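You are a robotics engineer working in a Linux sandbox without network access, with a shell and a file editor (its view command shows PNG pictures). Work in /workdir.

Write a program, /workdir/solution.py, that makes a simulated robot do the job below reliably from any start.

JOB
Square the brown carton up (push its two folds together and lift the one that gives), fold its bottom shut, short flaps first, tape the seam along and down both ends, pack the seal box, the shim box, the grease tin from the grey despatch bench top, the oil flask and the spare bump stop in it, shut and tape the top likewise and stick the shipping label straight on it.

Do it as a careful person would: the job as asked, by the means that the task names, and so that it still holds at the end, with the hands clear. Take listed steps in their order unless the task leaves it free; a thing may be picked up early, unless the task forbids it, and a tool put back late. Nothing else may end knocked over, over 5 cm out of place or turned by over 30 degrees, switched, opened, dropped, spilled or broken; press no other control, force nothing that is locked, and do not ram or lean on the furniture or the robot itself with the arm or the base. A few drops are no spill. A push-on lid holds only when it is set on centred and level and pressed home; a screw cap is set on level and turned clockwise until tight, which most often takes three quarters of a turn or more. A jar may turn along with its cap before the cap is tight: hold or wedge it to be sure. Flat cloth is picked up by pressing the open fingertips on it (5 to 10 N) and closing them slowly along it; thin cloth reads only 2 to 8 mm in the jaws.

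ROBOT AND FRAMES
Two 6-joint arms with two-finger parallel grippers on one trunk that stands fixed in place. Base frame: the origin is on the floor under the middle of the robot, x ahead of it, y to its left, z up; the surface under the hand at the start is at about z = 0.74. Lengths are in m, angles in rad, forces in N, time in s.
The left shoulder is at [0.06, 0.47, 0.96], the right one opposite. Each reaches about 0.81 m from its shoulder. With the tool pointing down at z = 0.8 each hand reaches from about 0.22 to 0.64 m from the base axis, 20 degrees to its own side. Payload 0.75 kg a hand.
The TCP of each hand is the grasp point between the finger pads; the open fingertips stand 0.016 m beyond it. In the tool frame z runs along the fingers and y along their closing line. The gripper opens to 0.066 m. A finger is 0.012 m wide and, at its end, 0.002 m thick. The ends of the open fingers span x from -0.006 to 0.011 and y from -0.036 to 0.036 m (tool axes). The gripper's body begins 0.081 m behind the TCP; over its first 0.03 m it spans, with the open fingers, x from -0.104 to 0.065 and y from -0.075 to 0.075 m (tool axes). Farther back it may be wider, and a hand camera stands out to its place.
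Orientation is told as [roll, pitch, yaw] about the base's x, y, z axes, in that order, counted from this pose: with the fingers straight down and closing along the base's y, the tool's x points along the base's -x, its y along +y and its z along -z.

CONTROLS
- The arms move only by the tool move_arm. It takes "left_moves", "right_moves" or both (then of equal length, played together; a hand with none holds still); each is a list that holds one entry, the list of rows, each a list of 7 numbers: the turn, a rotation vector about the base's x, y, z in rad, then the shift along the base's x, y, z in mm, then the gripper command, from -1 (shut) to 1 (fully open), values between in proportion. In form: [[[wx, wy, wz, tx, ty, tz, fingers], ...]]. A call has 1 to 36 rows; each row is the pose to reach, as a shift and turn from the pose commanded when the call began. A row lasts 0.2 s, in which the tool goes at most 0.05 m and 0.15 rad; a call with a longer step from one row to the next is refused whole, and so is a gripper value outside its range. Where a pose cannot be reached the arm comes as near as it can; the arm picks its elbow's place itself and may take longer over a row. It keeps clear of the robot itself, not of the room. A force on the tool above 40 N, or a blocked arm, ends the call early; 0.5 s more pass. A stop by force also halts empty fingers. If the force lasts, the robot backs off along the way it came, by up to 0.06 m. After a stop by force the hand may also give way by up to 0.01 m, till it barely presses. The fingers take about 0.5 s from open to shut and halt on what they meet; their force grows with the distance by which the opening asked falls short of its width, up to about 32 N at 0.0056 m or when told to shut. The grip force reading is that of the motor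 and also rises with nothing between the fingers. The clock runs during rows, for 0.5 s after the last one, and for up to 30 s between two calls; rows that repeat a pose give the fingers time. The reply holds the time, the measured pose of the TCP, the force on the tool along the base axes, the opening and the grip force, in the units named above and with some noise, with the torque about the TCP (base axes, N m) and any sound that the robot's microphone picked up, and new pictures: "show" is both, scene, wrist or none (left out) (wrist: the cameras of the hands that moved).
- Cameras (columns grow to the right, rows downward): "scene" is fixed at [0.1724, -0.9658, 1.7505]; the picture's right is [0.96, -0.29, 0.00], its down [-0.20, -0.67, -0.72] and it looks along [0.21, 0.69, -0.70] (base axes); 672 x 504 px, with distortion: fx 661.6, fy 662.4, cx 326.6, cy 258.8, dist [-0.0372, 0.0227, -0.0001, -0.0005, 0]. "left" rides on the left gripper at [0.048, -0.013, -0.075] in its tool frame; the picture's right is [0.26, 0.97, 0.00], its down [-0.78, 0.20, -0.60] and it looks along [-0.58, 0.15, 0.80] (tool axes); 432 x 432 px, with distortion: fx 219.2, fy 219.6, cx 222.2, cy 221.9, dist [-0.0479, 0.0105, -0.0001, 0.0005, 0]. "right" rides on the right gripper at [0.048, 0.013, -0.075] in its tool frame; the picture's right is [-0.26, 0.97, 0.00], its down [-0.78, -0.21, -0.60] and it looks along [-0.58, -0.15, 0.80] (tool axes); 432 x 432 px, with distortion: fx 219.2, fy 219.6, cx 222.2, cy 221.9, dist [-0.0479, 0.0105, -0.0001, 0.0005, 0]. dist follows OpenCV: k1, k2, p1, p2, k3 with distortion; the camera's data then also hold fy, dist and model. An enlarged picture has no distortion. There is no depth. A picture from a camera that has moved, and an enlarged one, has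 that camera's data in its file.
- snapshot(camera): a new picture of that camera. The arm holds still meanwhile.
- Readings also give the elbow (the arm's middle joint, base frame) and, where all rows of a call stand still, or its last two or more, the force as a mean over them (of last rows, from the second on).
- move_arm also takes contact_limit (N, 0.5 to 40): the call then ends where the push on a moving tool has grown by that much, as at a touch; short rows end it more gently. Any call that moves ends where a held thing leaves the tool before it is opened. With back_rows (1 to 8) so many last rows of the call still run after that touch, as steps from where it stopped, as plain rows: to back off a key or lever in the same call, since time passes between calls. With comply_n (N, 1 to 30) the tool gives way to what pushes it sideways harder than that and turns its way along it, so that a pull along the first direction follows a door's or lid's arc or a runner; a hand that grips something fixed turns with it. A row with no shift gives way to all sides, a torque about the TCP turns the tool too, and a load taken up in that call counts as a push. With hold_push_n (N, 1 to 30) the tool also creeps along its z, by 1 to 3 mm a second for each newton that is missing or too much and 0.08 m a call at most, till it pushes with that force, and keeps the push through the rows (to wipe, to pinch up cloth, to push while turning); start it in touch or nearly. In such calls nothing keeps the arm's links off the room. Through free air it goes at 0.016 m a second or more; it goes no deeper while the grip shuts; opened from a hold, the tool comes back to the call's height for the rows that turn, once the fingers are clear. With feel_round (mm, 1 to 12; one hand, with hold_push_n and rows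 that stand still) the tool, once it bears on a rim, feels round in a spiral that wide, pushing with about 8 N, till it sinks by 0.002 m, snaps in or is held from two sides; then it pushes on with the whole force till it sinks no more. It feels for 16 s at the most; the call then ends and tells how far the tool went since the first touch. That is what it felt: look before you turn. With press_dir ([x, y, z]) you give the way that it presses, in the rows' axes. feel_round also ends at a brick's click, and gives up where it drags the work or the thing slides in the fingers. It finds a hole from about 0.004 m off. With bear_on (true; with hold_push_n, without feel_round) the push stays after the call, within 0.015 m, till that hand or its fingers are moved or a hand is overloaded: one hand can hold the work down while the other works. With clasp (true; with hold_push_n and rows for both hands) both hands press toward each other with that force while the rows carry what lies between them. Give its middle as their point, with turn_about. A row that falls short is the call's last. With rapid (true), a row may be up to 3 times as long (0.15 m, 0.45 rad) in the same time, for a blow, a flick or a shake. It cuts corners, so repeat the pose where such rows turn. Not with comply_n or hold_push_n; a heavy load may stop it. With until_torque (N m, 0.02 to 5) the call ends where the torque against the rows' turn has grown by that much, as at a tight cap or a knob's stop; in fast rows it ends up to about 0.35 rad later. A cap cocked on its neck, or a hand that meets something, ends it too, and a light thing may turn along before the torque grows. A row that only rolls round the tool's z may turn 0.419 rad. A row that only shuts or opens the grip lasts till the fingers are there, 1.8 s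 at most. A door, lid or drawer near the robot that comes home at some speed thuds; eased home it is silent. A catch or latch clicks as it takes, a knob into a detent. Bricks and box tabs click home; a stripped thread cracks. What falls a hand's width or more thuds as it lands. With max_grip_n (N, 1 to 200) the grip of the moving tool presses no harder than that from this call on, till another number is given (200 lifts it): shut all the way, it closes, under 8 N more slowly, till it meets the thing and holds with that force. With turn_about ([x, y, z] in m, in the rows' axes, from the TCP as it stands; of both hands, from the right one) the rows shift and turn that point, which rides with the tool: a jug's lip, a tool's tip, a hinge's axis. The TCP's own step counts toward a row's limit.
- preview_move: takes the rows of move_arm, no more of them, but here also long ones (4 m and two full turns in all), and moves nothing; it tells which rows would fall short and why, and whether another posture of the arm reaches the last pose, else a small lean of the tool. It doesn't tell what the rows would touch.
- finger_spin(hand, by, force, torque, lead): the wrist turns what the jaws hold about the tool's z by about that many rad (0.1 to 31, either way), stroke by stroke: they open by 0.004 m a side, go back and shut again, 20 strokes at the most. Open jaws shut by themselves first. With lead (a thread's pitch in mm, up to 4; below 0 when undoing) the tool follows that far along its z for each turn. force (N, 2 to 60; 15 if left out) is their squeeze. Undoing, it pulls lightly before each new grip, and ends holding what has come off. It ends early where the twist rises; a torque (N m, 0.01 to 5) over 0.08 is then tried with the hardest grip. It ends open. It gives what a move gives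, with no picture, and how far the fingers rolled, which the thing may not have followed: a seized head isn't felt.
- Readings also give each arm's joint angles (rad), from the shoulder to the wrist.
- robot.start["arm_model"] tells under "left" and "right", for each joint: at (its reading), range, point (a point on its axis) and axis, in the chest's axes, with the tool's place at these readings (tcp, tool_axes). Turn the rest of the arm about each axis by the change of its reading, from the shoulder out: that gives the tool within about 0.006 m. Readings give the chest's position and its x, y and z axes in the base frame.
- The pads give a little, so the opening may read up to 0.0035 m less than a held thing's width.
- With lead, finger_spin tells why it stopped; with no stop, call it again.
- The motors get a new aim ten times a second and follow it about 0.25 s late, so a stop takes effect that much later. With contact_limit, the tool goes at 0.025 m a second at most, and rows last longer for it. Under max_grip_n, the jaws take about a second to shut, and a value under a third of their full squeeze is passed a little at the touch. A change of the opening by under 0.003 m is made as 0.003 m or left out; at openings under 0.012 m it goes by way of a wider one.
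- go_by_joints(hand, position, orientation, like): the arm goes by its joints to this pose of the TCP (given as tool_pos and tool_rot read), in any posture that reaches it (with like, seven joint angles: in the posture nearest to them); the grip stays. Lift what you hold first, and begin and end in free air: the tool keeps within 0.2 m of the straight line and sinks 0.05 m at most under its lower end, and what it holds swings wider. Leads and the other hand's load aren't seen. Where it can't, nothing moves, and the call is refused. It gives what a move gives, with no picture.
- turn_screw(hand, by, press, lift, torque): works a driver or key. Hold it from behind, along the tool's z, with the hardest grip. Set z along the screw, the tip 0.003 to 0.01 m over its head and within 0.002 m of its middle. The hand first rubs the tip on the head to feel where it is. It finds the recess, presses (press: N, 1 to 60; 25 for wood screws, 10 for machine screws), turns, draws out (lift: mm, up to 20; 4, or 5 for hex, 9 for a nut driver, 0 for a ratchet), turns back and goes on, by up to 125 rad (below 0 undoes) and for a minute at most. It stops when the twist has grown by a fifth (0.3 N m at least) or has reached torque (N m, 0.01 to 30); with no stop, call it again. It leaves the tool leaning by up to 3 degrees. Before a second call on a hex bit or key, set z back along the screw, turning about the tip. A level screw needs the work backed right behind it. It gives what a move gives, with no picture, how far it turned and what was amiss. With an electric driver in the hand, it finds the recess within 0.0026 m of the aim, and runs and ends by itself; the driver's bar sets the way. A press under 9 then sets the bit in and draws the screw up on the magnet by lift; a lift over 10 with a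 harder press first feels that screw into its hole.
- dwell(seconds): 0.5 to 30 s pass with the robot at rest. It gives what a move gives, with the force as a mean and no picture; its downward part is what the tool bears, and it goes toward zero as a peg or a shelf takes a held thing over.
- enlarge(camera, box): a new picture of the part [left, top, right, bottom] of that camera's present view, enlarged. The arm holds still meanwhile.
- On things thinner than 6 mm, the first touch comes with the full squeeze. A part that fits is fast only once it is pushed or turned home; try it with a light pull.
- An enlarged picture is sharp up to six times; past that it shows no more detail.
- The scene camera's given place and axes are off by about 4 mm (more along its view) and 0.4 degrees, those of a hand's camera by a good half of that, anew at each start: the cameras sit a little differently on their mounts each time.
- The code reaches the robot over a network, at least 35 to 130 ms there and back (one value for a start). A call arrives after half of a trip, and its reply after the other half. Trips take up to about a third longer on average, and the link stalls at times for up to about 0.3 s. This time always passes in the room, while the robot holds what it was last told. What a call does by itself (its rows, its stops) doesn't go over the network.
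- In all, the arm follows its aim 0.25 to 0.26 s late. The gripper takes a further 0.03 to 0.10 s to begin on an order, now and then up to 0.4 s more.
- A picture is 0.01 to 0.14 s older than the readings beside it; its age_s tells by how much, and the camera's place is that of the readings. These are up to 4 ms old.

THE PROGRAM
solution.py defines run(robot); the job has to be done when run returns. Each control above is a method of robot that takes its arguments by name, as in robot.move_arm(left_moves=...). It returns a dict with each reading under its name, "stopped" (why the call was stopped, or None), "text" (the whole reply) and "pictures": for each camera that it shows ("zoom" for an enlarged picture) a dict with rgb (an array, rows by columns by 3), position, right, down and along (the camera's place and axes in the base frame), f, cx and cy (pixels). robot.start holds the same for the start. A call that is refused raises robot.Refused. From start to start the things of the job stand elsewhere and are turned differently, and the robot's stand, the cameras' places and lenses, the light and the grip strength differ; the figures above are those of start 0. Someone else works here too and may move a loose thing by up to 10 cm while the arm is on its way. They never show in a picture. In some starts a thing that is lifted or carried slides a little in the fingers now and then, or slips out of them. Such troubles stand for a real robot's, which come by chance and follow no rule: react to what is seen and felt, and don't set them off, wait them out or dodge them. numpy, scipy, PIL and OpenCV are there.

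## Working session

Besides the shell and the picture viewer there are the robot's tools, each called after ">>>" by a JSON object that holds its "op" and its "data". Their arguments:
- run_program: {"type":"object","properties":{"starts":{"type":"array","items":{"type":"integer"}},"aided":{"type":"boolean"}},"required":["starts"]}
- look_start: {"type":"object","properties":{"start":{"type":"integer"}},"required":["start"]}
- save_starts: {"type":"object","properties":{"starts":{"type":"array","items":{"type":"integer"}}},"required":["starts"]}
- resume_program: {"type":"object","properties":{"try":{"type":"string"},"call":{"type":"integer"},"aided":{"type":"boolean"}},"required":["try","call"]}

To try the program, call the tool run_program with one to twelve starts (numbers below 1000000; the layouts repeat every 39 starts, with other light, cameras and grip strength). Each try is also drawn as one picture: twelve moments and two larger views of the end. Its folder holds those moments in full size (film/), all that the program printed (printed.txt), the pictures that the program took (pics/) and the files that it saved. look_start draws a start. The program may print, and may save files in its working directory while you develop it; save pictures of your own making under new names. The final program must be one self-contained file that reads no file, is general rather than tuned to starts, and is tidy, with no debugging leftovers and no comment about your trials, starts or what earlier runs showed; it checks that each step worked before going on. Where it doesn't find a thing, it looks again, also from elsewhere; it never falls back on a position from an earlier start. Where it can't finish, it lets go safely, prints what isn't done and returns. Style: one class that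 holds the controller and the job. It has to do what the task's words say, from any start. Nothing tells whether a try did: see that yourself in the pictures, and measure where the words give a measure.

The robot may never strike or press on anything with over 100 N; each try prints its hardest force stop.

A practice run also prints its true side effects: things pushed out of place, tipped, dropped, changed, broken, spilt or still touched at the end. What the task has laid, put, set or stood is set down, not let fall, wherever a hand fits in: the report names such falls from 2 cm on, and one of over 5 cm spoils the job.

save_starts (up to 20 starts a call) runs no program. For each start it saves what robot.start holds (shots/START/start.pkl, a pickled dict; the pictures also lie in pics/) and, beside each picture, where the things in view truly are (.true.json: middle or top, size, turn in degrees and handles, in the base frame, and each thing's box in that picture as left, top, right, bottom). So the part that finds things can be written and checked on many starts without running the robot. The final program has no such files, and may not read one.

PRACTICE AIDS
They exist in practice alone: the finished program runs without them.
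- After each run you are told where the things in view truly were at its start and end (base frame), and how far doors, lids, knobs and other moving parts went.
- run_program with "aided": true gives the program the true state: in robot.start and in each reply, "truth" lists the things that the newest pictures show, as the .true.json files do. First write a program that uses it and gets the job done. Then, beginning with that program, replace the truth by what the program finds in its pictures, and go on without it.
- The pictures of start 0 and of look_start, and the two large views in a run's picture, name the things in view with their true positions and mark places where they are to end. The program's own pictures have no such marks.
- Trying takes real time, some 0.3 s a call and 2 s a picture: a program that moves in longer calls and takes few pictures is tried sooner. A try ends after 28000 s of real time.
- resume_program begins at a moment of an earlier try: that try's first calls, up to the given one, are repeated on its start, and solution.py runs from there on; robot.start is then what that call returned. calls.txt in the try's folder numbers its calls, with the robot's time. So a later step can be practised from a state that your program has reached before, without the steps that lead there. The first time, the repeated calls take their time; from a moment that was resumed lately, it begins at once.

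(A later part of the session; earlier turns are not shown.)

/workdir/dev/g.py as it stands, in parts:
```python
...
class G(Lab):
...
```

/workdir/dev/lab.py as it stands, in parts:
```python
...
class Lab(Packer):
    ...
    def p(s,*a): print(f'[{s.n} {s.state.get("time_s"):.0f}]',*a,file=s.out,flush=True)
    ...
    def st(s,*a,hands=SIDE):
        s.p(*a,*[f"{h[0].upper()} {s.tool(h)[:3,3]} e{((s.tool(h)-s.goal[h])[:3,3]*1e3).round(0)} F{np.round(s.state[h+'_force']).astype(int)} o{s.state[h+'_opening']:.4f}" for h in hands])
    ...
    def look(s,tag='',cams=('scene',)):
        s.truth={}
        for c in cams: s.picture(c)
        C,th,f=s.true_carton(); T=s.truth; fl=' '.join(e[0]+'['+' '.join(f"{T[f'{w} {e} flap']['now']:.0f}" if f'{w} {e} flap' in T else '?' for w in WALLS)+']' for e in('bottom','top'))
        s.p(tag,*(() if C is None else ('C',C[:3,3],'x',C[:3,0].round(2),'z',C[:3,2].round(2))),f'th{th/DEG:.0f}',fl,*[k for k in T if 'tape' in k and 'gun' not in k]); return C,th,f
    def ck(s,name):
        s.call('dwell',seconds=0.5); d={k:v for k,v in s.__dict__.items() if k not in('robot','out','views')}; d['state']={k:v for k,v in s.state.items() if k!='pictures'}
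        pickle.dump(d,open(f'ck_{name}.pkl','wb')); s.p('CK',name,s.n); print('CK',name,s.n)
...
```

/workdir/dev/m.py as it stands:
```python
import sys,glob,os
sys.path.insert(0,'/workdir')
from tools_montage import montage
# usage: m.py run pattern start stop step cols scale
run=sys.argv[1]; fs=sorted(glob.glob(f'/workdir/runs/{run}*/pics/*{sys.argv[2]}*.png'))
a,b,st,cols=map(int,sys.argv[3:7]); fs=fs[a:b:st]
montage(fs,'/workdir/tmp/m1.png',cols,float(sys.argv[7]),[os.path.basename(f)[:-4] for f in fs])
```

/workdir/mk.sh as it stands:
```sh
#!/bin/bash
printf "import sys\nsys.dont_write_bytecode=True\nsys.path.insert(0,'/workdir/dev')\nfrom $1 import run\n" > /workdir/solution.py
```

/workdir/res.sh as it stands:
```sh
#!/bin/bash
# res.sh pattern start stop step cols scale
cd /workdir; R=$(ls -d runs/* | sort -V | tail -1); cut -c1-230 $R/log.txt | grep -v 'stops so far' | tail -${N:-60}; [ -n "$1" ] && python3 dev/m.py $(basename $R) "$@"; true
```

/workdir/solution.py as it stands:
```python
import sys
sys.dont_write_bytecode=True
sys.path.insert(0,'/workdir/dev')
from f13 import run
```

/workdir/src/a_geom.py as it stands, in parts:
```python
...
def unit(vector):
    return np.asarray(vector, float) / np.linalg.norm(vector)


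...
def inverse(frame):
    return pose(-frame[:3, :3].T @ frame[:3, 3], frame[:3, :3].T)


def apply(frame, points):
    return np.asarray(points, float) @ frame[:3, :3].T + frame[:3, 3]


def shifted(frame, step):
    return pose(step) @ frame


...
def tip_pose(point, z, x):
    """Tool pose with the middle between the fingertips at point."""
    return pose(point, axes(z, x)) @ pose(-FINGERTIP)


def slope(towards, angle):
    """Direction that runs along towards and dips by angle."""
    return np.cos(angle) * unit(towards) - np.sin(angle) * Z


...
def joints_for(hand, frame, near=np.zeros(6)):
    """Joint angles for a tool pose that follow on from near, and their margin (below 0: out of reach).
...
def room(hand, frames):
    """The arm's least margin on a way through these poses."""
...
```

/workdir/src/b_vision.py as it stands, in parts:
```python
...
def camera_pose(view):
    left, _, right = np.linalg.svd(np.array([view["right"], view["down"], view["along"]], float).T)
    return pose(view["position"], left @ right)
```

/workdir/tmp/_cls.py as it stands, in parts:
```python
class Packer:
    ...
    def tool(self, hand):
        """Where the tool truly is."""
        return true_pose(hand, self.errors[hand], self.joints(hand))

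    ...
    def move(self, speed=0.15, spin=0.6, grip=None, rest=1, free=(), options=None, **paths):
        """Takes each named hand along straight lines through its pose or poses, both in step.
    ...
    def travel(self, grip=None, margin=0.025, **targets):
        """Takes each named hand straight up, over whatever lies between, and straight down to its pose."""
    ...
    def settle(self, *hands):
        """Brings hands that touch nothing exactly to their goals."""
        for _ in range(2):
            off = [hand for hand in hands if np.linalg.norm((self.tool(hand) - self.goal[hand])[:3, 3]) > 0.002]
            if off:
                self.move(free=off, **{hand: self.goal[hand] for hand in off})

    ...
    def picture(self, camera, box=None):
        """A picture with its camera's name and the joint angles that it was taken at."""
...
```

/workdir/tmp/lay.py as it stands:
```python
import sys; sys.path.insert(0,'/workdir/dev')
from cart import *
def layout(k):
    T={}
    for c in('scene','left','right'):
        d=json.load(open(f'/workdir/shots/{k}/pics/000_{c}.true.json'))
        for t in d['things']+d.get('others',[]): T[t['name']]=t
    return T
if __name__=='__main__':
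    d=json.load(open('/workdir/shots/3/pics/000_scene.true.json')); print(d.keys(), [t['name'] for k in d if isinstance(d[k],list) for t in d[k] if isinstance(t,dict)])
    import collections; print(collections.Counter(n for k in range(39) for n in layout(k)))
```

View /workdir/tmp/m1.png

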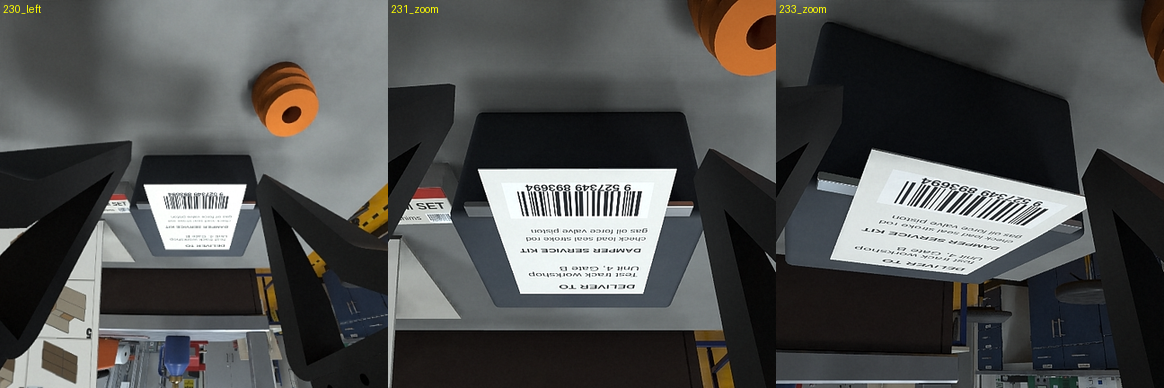

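```bash
cd /workdir; cat >> dev/g.py <<'E'
    def zoom(s,P,r=.1):
        if not hasattr(s,'sc'): s.sc={k:v for k,v in s.picture('scene').items() if k not in('rgb','truth')}
        q=apply(inverse(camera_pose(s.sc)),P); u=q[:2]/q[2]*s.sc['f']+[s.sc['cx'],s.sc['cy']]; w=r/q[2]*s.sc['f']; u=np.clip(u,w,[672-w,504-w])
        return s.picture('scene',np.r_[u-w,u+w])
E
cat > dev/f14.py <<'E'
from g import *
def run(robot):
    s=G(robot,resume=('045','label')); K=s.K
    def obs(t):
        s.truth={}; s.zoom(apply(s.tool('left'),[0,0,.04]),.11); s.picture('left'); s.st(t,s.truth.get('shipping label'),hands=['left'])
    T=tip_pose([.484,.195,.815],slope(X,20*DEG),Y)
    s.p([room('left',[tip_pose([.484,.195,.815],slope(X,20*DEG),k*Y)]) for k in(1,-1)],joints_for('left',T))
    s.travel(left=shifted(T,-X*.04),grip={'left':-.3}); s.settle('left'); s.move(left=T,speed=.05,free=['left']); s.settle('left'); obs('at')
    s.move(grip={'left':-1},rest=5); obs('shut')
    s.move(left=shifted(T,[-.01,0,.02]),speed=.04); obs('pull')
    s.move(left=shifted(T,[-.03,0,.08]),speed=.05); obs('up')
    s.move(left=shifted(T,[-.05,0,.18]),free=['left']); obs('up'); s.ck('label')
E
cd dev; python3 dry.py f14 045 label; head -1 ../tmp/log.txt; cd ..; ./mk.sh f14
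```

```text
CK label 215
dry ok 264.9
[195 250] [np.float64(0.5665128820180881), np.float64(0.5719934457071415)] (array([ 0.898,  0.653,  2.059, -2.059,  0.983,  1.169]), np.float64(0.5665128820180881))
```

>>> {"op": "resume_program", "data": {"try": "045_start21", "call": 195, "aided": true}}

```text
start 21: the program ran to its end; ended at 264 s after 18 calls; force stops 0; side effects: w label is still touched; picture: runs/046_start21/film.png
truly, at the start (base frame, m): brown carton middle [0.37, -0.065, 0.742], turned -90.0 degrees; seal box middle [0.255, 0.235, 0.756], turned -87.0 degrees; brown carton inside top [0.325, -0.065, 0.828], turned -90.0 degrees; shim box middle [0.565, 0.08, 0.751], turned 93.0 degrees; grease tin middle [0.33, 0.135, 0.753], turned -80.0 degrees; oil flask middle [0.34, 0.243, 0.755], turned -93.0 degrees; spare bump stop middle [0.433, 0.264, 0.76], turned -16.0 degrees; shipping label middle [0.525, 0.195, 0.815], turned -90.0 degrees; brown carton left wall middle [0.37, -0.03, 0.749], turned to 2.0 degrees (shut 90.0, open 0.0); brown carton left bottom flap middle [0.28, -0.03, 0.749], turned to 0.0 degrees (shut 90.0, open 0.0); brown carton front bottom flap middle [0.276, -0.065, 0.742], turned to 0.0 degrees (shut 90.0, open 0.0); brown carton left top flap middle [0.46, -0.03, 0.749], turned to 0.0 degrees (shut 90.0, open 0.0); brown carton front top flap middle [0.464, -0.065, 0.742], turned to 0.0 degrees (shut 90.0, open 0.0); brown carton back wall middle [0.37, -0.235, 0.752], turned to 178.0 degrees (shut 90.0, open 0.0); brown carton back bottom flap middle [0.276, -0.235, 0.752], turned to 0.0 degrees (shut 90.0, open 0.0); brown carton back top flap middle [0.464, -0.235, 0.752], turned to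 0.0 degrees (shut 90.0, open 0.0)
truly, at the end (base frame, m): brown carton middle [0.281, -0.126, 0.876], turned -28.0 degrees; seal box middle [0.255, 0.235, 0.756], turned -87.0 degrees; brown carton inside top [0.323, -0.05, 0.921], turned -28.0 degrees; shim box middle [0.565, 0.08, 0.751], turned 93.0 degrees; oil flask middle [0.34, 0.255, 0.755], turned -93.0 degrees; spare bump stop middle [0.433, 0.264, 0.76], turned -16.0 degrees; shipping label middle [0.466, 0.195, 0.974], turned -90.0 degrees; brown carton back wall middle [0.365, 0.026, 0.876], turned to 90.4 degrees (shut 90.0, open 0.0); brown carton back bottom flap middle [0.344, -0.012, 0.927], turned to 90.3 degrees (shut 90.0, open 0.0); red tape gun middle [0.405, -0.496, 0.769], turned 6.0 degrees; label feeder middle [0.551, 0.195, 0.777], turned -90.0 degrees; brown carton left bottom flap middle [0.254, -0.013, 0.923], turned to 90.0 degrees (shut 90.0, open 0.0); brown carton back top flap middle [0.365, 0.026, 0.783], turned to -0.1 degrees (shut 90.0, open 0.0); brown carton right bottom flap middle [0.392, -0.087, 0.923], turned to 90.0 degrees (shut 90.0, open 0.0); brown carton left wall middle [0.216, 0.008, 0.876], turned to 89.6 degrees (shut 90.0, open 0.0); brown carton front bottom flap middle [0.302, -0.088, 0.927], turned to 90.2 degrees (shut 90.0, open 0.0)
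truly, parts that move: brown carton left wall turns from 90 (shut) to 0 (open) degrees: 2 at the start, 2 to 89.6 on the way, 89.6 at the end; brown carton left bottom flap turns from 90 (shut) to 0 (open) degrees: 0 at the start, 0 to 90 on the way, 90 at the end; brown carton front bottom flap turns from 90 (shut) to 0 (open) degrees: 0 at the start, 0 to 90.2 on the way, 90.2 at the end; brown carton left top flap turns from 90 (shut) to 0 (open) degrees: 0 at the start, 0 to 2.7 on the way, 2.7 at the end; brown carton front top flap turns from 90 (shut) to 0 (open) degrees: 0 at the start, 0 to 0 on the way, 0 at the end; brown carton back wall turns from 90 (shut) to 0 (open) degrees: 178 at the start, 90.4 to 178 on the way, 90.4 at the end; brown carton back bottom flap turns from 90 (shut) to 0 (open) degrees: 0 at the start, 0 to 90.3 on the way, 90.3 at the end; brown carton back top flap turns from 90 (shut) to 0 (open) degrees: 0 at the start, -0.1 to 0 on the way, -0.1 at the end
CK label 213
```

```bash
cd /workdir; ./res.sh _ 0 10 1 4 0.75
```

```text
[195 250] [np.float64(0.5665128820180881), np.float64(0.5719934457071415)] (array([ 0.898,  0.653,  2.059, -2.059,  0.983,  1.169]), np.float64(0.5665128820180881))
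[200 256] at {'name': 'shipping label', 'centre': [0.525, 0.195, 0.815], 'size': [0.076, 0.114, 0.0], 'yaw': -90.0, 'tilt': 0, 'foot_top_z': [0.814, 0.816]} L [0.469 0.193 0.82 ] e[-0.  1. -1.] F[-4  4  4] o0.0231
[203 258] shut {'name': 'shipping label', 'centre': [0.526, 0.195, 0.821], 'size': [0.076, 0.114, 0.0], 'yaw': -90.0, 'tilt': 0, 'foot_top_z': [0.815, 0.827]} L [0.47  0.192 0.826] e[ 1. -0.  6.] F[-9  7 11] o0.0000
[206 259] pull {'name': 'shipping label', 'centre': [0.514, 0.195, 0.828], 'size': [0.076, 0.114, 0.0], 'yaw': -90.0, 'tilt': 13, 'foot_top_z': [0.815, 0.841]} L [0.459 0.192 0.842] e[-0. -0.  1.] F[ 4 -5 -8] o0.0000
[209 262] up {'name': 'shipping label', 'centre': [0.486, 0.195, 0.872], 'size': [0.076, 0.114, 0.0], 'yaw': -90.0, 'tilt': 35, 'foot_top_z': [0.842, 0.901]} L [0.438 0.193 0.901] e[-1.  0.  1.] F[ 3 -6 -7] o0.0000
[212 263] up {'name': 'shipping label', 'centre': [0.466, 0.195, 0.973], 'size': [0.076, 0.114, 0.0], 'yaw': -90.0, 'tilt': 36, 'foot_top_z': [0.943, 1.003]} L [0.418 0.192 1.003] e[-1. -0.  3.] F[ 1  0 -6] o0.0000
[213 264] CK label 213
```

View /workdir/tmp/m1.png

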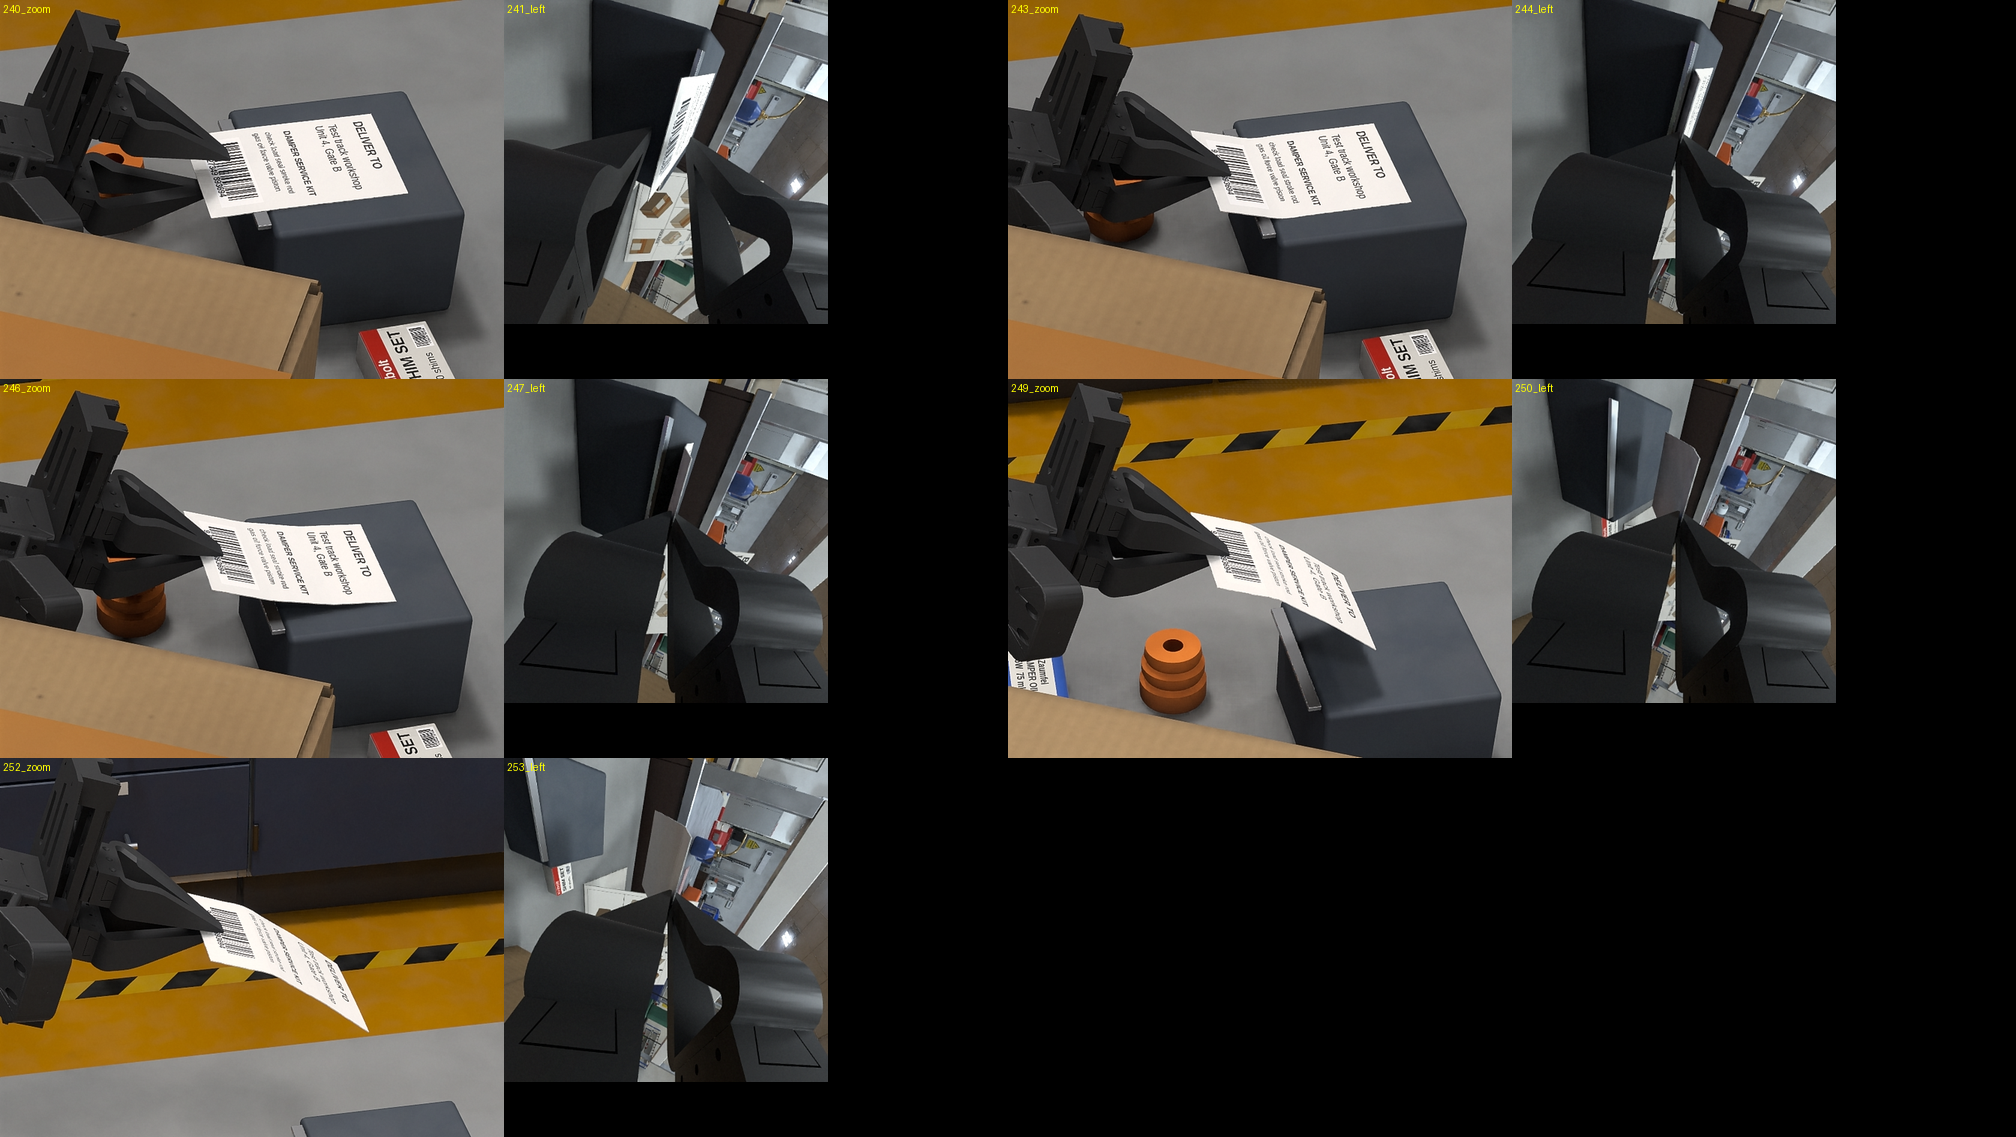

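```bash
cd /workdir; cat > dev/f15.py <<'E'
from g import *
def run(robot):
    s=G(robot,resume=('046','label')); K=s.K; top=CREASE[0]+CARD; y=.038
    def obs(t):
        s.truth={}; s.zoom(apply(K,[0,y,top+.01]),.11); t2=s.truth.get('shipping label'); s.st(t,*(() if not t2 else (apply(inverse(K),t2['centre']),t2['yaw'],t2['tilt'],t2['foot_top_z'])))
    def hold(x,z,p=25): return K@tip_pose([x,y,top+z],slope(X,p*DEG),Y)
    def rub(x,z,dy=0): return K@tip_pose([x,y+dy,top+z],slope(unit([-.3,1,0]),65*DEG),X)
    s.p(joints_for('right',rub(.04,0)),joints_for('right',K@tip_pose([.04,y,top],slope(Y,65*DEG),-X)))
    s.move(left=shifted(s.goal['left'],Z*.03)); s.move(left=hold(-.021,.09),free=['left']); s.settle('left'); obs('over')
    for x,z in((-.021,.06),(-.029,.04),(-.036,.02),(-.039,.008)):
        s.move(left=hold(x,z),speed=.04); obs(f'{z}')
    s.travel(right=rub(.04,.03),grip={'right':-1}); s.settle('right'); s.move(right=rub(.04,-.008),speed=.03); obs('press')
    s.move(grip={'left':-.7},rest=3); obs('open'); s.move(left=hold(-.065,.014),speed=.03); obs('out'); s.move(left=hold(-.12,.06),free=['left']); obs('away'); s.ck('laid')
    s.move(right=rub(-.05,-.008),speed=.04); obs('rub'); s.move(right=rub(-.05,.05),free=['right']); s.move(right=rub(0,.16),free=['right']); obs('end'); s.look()
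E
cd dev; python3 dry.py f15 046 label; head -1 ../tmp/log.txt; cd ..; ./mk.sh f15
```

```text
CK laid 239
dry ok 300.4
[213 264] (array([ 0.863,  0.384,  1.492,  0.262,  0.895, -1.929]), np.float64(0.6945727096398588)) (array([0.908, 0.36 , 1.531, 0.093, 0.822, 1.361]), np.float64(0.6223856068411469))
```

>>> {"op": "resume_program", "data": {"try": "046_start21", "call": 213, "aided": true}}

```text
start 21: the program ran to its end; ended at 299 s after 30 calls; force stops 0; side effects: none; picture: runs/047_start21/film.png
truly, at the start (base frame, m): brown carton middle [0.37, -0.065, 0.742], turned -90.0 degrees; seal box middle [0.255, 0.235, 0.756], turned -87.0 degrees; brown carton inside top [0.325, -0.065, 0.828], turned -90.0 degrees; shim box middle [0.565, 0.08, 0.751], turned 93.0 degrees; grease tin middle [0.33, 0.135, 0.753], turned -80.0 degrees; oil flask middle [0.34, 0.243, 0.755], turned -93.0 degrees; spare bump stop middle [0.433, 0.264, 0.76], turned -16.0 degrees; shipping label middle [0.525, 0.195, 0.815], turned -90.0 degrees; brown carton left wall middle [0.37, -0.03, 0.749], turned to 2.0 degrees (shut 90.0, open 0.0); brown carton left bottom flap middle [0.28, -0.03, 0.749], turned to 0.0 degrees (shut 90.0, open 0.0); brown carton front bottom flap middle [0.276, -0.065, 0.742], turned to 0.0 degrees (shut 90.0, open 0.0); brown carton left top flap middle [0.46, -0.03, 0.749], turned to 0.0 degrees (shut 90.0, open 0.0); brown carton front top flap middle [0.464, -0.065, 0.742], turned to 0.0 degrees (shut 90.0, open 0.0); brown carton back wall middle [0.37, -0.235, 0.752], turned to 178.0 degrees (shut 90.0, open 0.0); brown carton back bottom flap middle [0.276, -0.235, 0.752], turned to 0.0 degrees (shut 90.0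, open 0.0); brown carton back top flap middle [0.464, -0.235, 0.752], turned to 0.0 degrees (shut 90.0, open 0.0)
truly, at the end (base frame, m): brown carton middle [0.286, -0.114, 0.876], turned -23.0 degrees; seal box middle [0.255, 0.235, 0.756], turned -87.0 degrees; brown carton inside top [0.32, -0.034, 0.921], turned -23.0 degrees; shim box middle [0.565, 0.08, 0.751], turned 93.0 degrees; grease tin middle [0.331, 0.141, 0.753], turned -80.0 degrees; oil flask middle [0.34, 0.255, 0.755], turned -93.0 degrees; spare bump stop middle [0.433, 0.264, 0.76], turned -16.0 degrees; shipping label middle [0.338, 0.0, 0.929], turned -113.0 degrees; brown carton left bottom flap middle [0.248, -0.004, 0.923], turned to 90.0 degrees (shut 90.0, open 0.0); brown carton left wall middle [0.209, 0.014, 0.876], turned to 89.6 degrees (shut 90.0, open 0.0); brown carton back bottom flap middle [0.338, 0.006, 0.927], turned to 90.3 degrees (shut 90.0, open 0.0); brown carton front bottom flap middle [0.303, -0.074, 0.927], turned to 90.1 degrees (shut 90.0, open 0.0); brown carton back wall middle [0.355, 0.046, 0.876], turned to 90.4 degrees (shut 90.0, open 0.0); brown carton right bottom flap middle [0.393, -0.065, 0.923], turned to 90.0 degrees (shut 90.0, open 0.0); brown carton right wall middle [0.433, -0.082, 0.876], turned to 89.6 degrees (shut 90.0, open 0.0); brown carton front top flap middle [0.286, -0.114, 0.783], turned to 0.2 degrees (shut 90.0, open 0.0)
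truly, parts that move: brown carton left wall turns from 90 (shut) to 0 (open) degrees: 2 at the start, 2 to 89.6 on the way, 89.6 at the end; brown carton left bottom flap turns from 90 (shut) to 0 (open) degrees: 0 at the start, 0 to 90 on the way, 90 at the end; brown carton front bottom flap turns from 90 (shut) to 0 (open) degrees: 0 at the start, 0 to 90.2 on the way, 90.1 at the end; brown carton left top flap turns from 90 (shut) to 0 (open) degrees: 0 at the start, 0 to 0 on the way, 0 at the end; brown carton front top flap turns from 90 (shut) to 0 (open) degrees: 0 at the start, -0.5 to 1.6 on the way, 0.2 at the end; brown carton back wall turns from 90 (shut) to 0 (open) degrees: 178 at the start, 90.4 to 178 on the way, 90.4 at the end; brown carton back bottom flap turns from 90 (shut) to 0 (open) degrees: 0 at the start, 0 to 90.3 on the way, 90.3 at the end; brown carton back top flap turns from 90 (shut) to 0 (open) degrees: 0 at the start, 0 to 0 on the way, 0 at the end
CK laid 237
```

```bash
cd /workdir; ./res.sh zoom 0 12 1 4 0.6
```

```text
[213 264] (array([ 0.863,  0.384,  1.492,  0.262,  0.895, -1.929]), np.float64(0.6945727096398588)) (array([0.908, 0.36 , 1.531, 0.093, 0.822, 1.361]), np.float64(0.6223856068411469))
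[218 270] over [0.011 0.039 0.117] -119.0 39 [0.958, 1.025] L [ 0.31  -0.003  1.025] e[ 1. -1. -2.] F[-2  7  0] o0.0000 R [ 0.345 -0.52   0.989] e[ 3. -0.  5.] F[ 1  0 -1] o0.0458
[220 271] 0.06 [0.009 0.039 0.087] -118.0 39 [0.928, 0.995] L [ 0.309 -0.002  0.995] e[-0.  0. -2.] F[-1  1  4] o0.0000 R [ 0.345 -0.52   0.989] e[ 3. -0.  5.] F[ 1 -1 -1] o0.0458
[222 273] 0.04 [0.007 0.04  0.078] -118.0 26 [0.928, 0.977] L [0.302 0.002 0.977] e[-0.  1. -0.] F[ 1 -1  4] o0.0000 R [ 0.345 -0.52   0.989] e[ 3. -0.  5.] F[ 2  0 -1] o0.0458
[224 274] 0.02 [0.004 0.039 0.068] -118.0 14 [0.928, 0.957] L [0.297 0.005 0.957] e[1. 0. 0.] F[ 1 -1  3] o0.0000 R [ 0.345 -0.52   0.989] e[ 3. -0.  5.] F[ 2 -1 -1] o0.0458
[226 275] 0.008 [0.003 0.041 0.062] -118.0 0 [0.928, 0.945] L [0.295 0.008 0.945] e[2. 1. 0.] F[1 0 3] o0.0000 R [ 0.345 -0.52   0.989] e[ 3. -0.  5.] F[1 0 0] o0.0458
[230 287] press [0.003 0.043 0.062] -118.0 0 [0.928, 0.945] L [0.296 0.009 0.944] e[ 3.  3. -0.] F[-1  2  4] o0.0000 R [ 0.375 -0.041  0.945] e[2. 2. 8.] F[ 1  0 14] o0.0000
[232 289] open [0.001 0.044 0.058] -118.0 0 [0.928, 0.938] L [0.293 0.007 0.943] e[-0.  1. -2.] F[-1 -1  3] o0.0101 R [ 0.375 -0.04   0.945] e[2. 2. 8.] F[ 1  1 12] o0.0000
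[234 290] out [0.001 0.044 0.054] -118.0 0 [0.928, 0.929] L [0.271 0.019 0.951] e[0. 0. 0.] F[  2 -10  -4] o0.0101 R [ 0.375 -0.04   0.945] e[2. 2. 8.] F[ 0  0 12] o0.0000
[236 292] away [0.001 0.044 0.054] -118.0 0 [0.928, 0.929] L [0.224 0.044 0.996] e[ 2. -0. -1.] F[  1 -10  -3] o0.0101 R [ 0.375 -0.04   0.945] e[2. 2. 8.] F[ 0  0 12] o0.0000
[237 293] CK laid 237
[239 296] rub [-0.011  0.052  0.054] -113.0 0 [0.928, 0.929] L [0.224 0.045 0.996] e[ 2.  0. -1.] F[ 1 -7 -3] o0.0101 R [ 0.304 -0.003  0.945] e[11. -4.  9.] F[6 6 4] o0.0000
[242 299] end [-0.011  0.052  0.054] -113.0 0 [0.928, 0.929] L [0.224 0.045 0.996] e[ 2.  0. -1.] F[ 0 -7 -3] o0.0101 R [ 0.337 -0.026  1.103] e[-0. -3. -1.] F[ -8 -11  -7] o0.0000
[243 299]  C [ 0.321 -0.034  0.875] x [ 0.92 -0.39  0.  ] z [-0.  0.  1.] th90 b[90 90 90 90] t[0 0 ? ?]
```

View /workdir/tmp/m1.png

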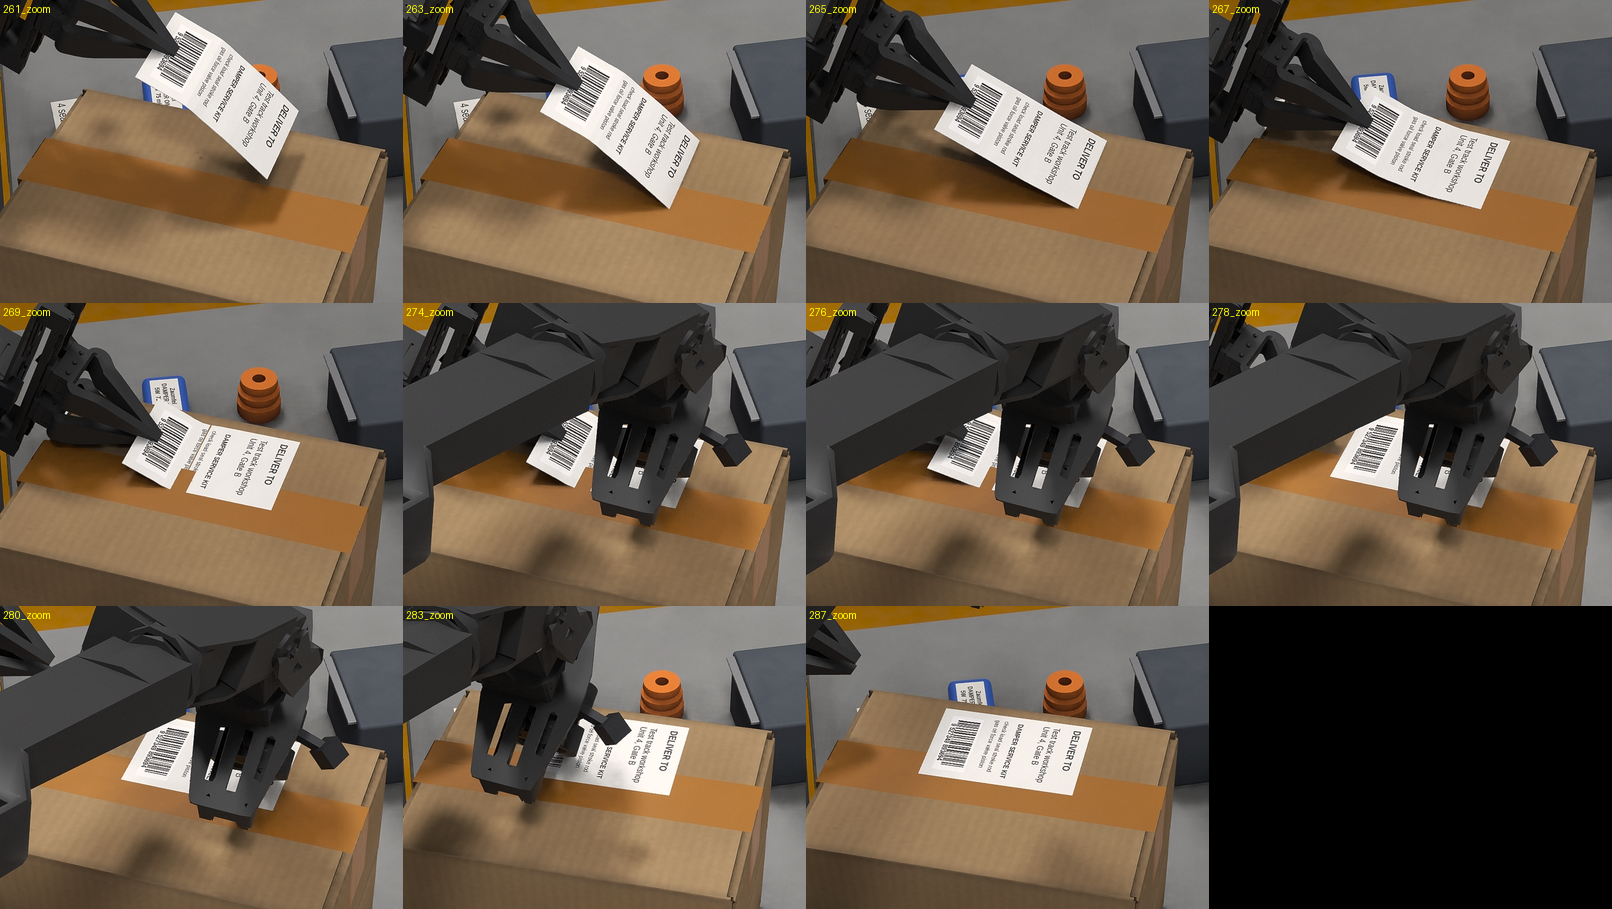

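```bash
cd /workdir
python3 tmp/lay2.py > /dev/null
```

```text
(no output)
```

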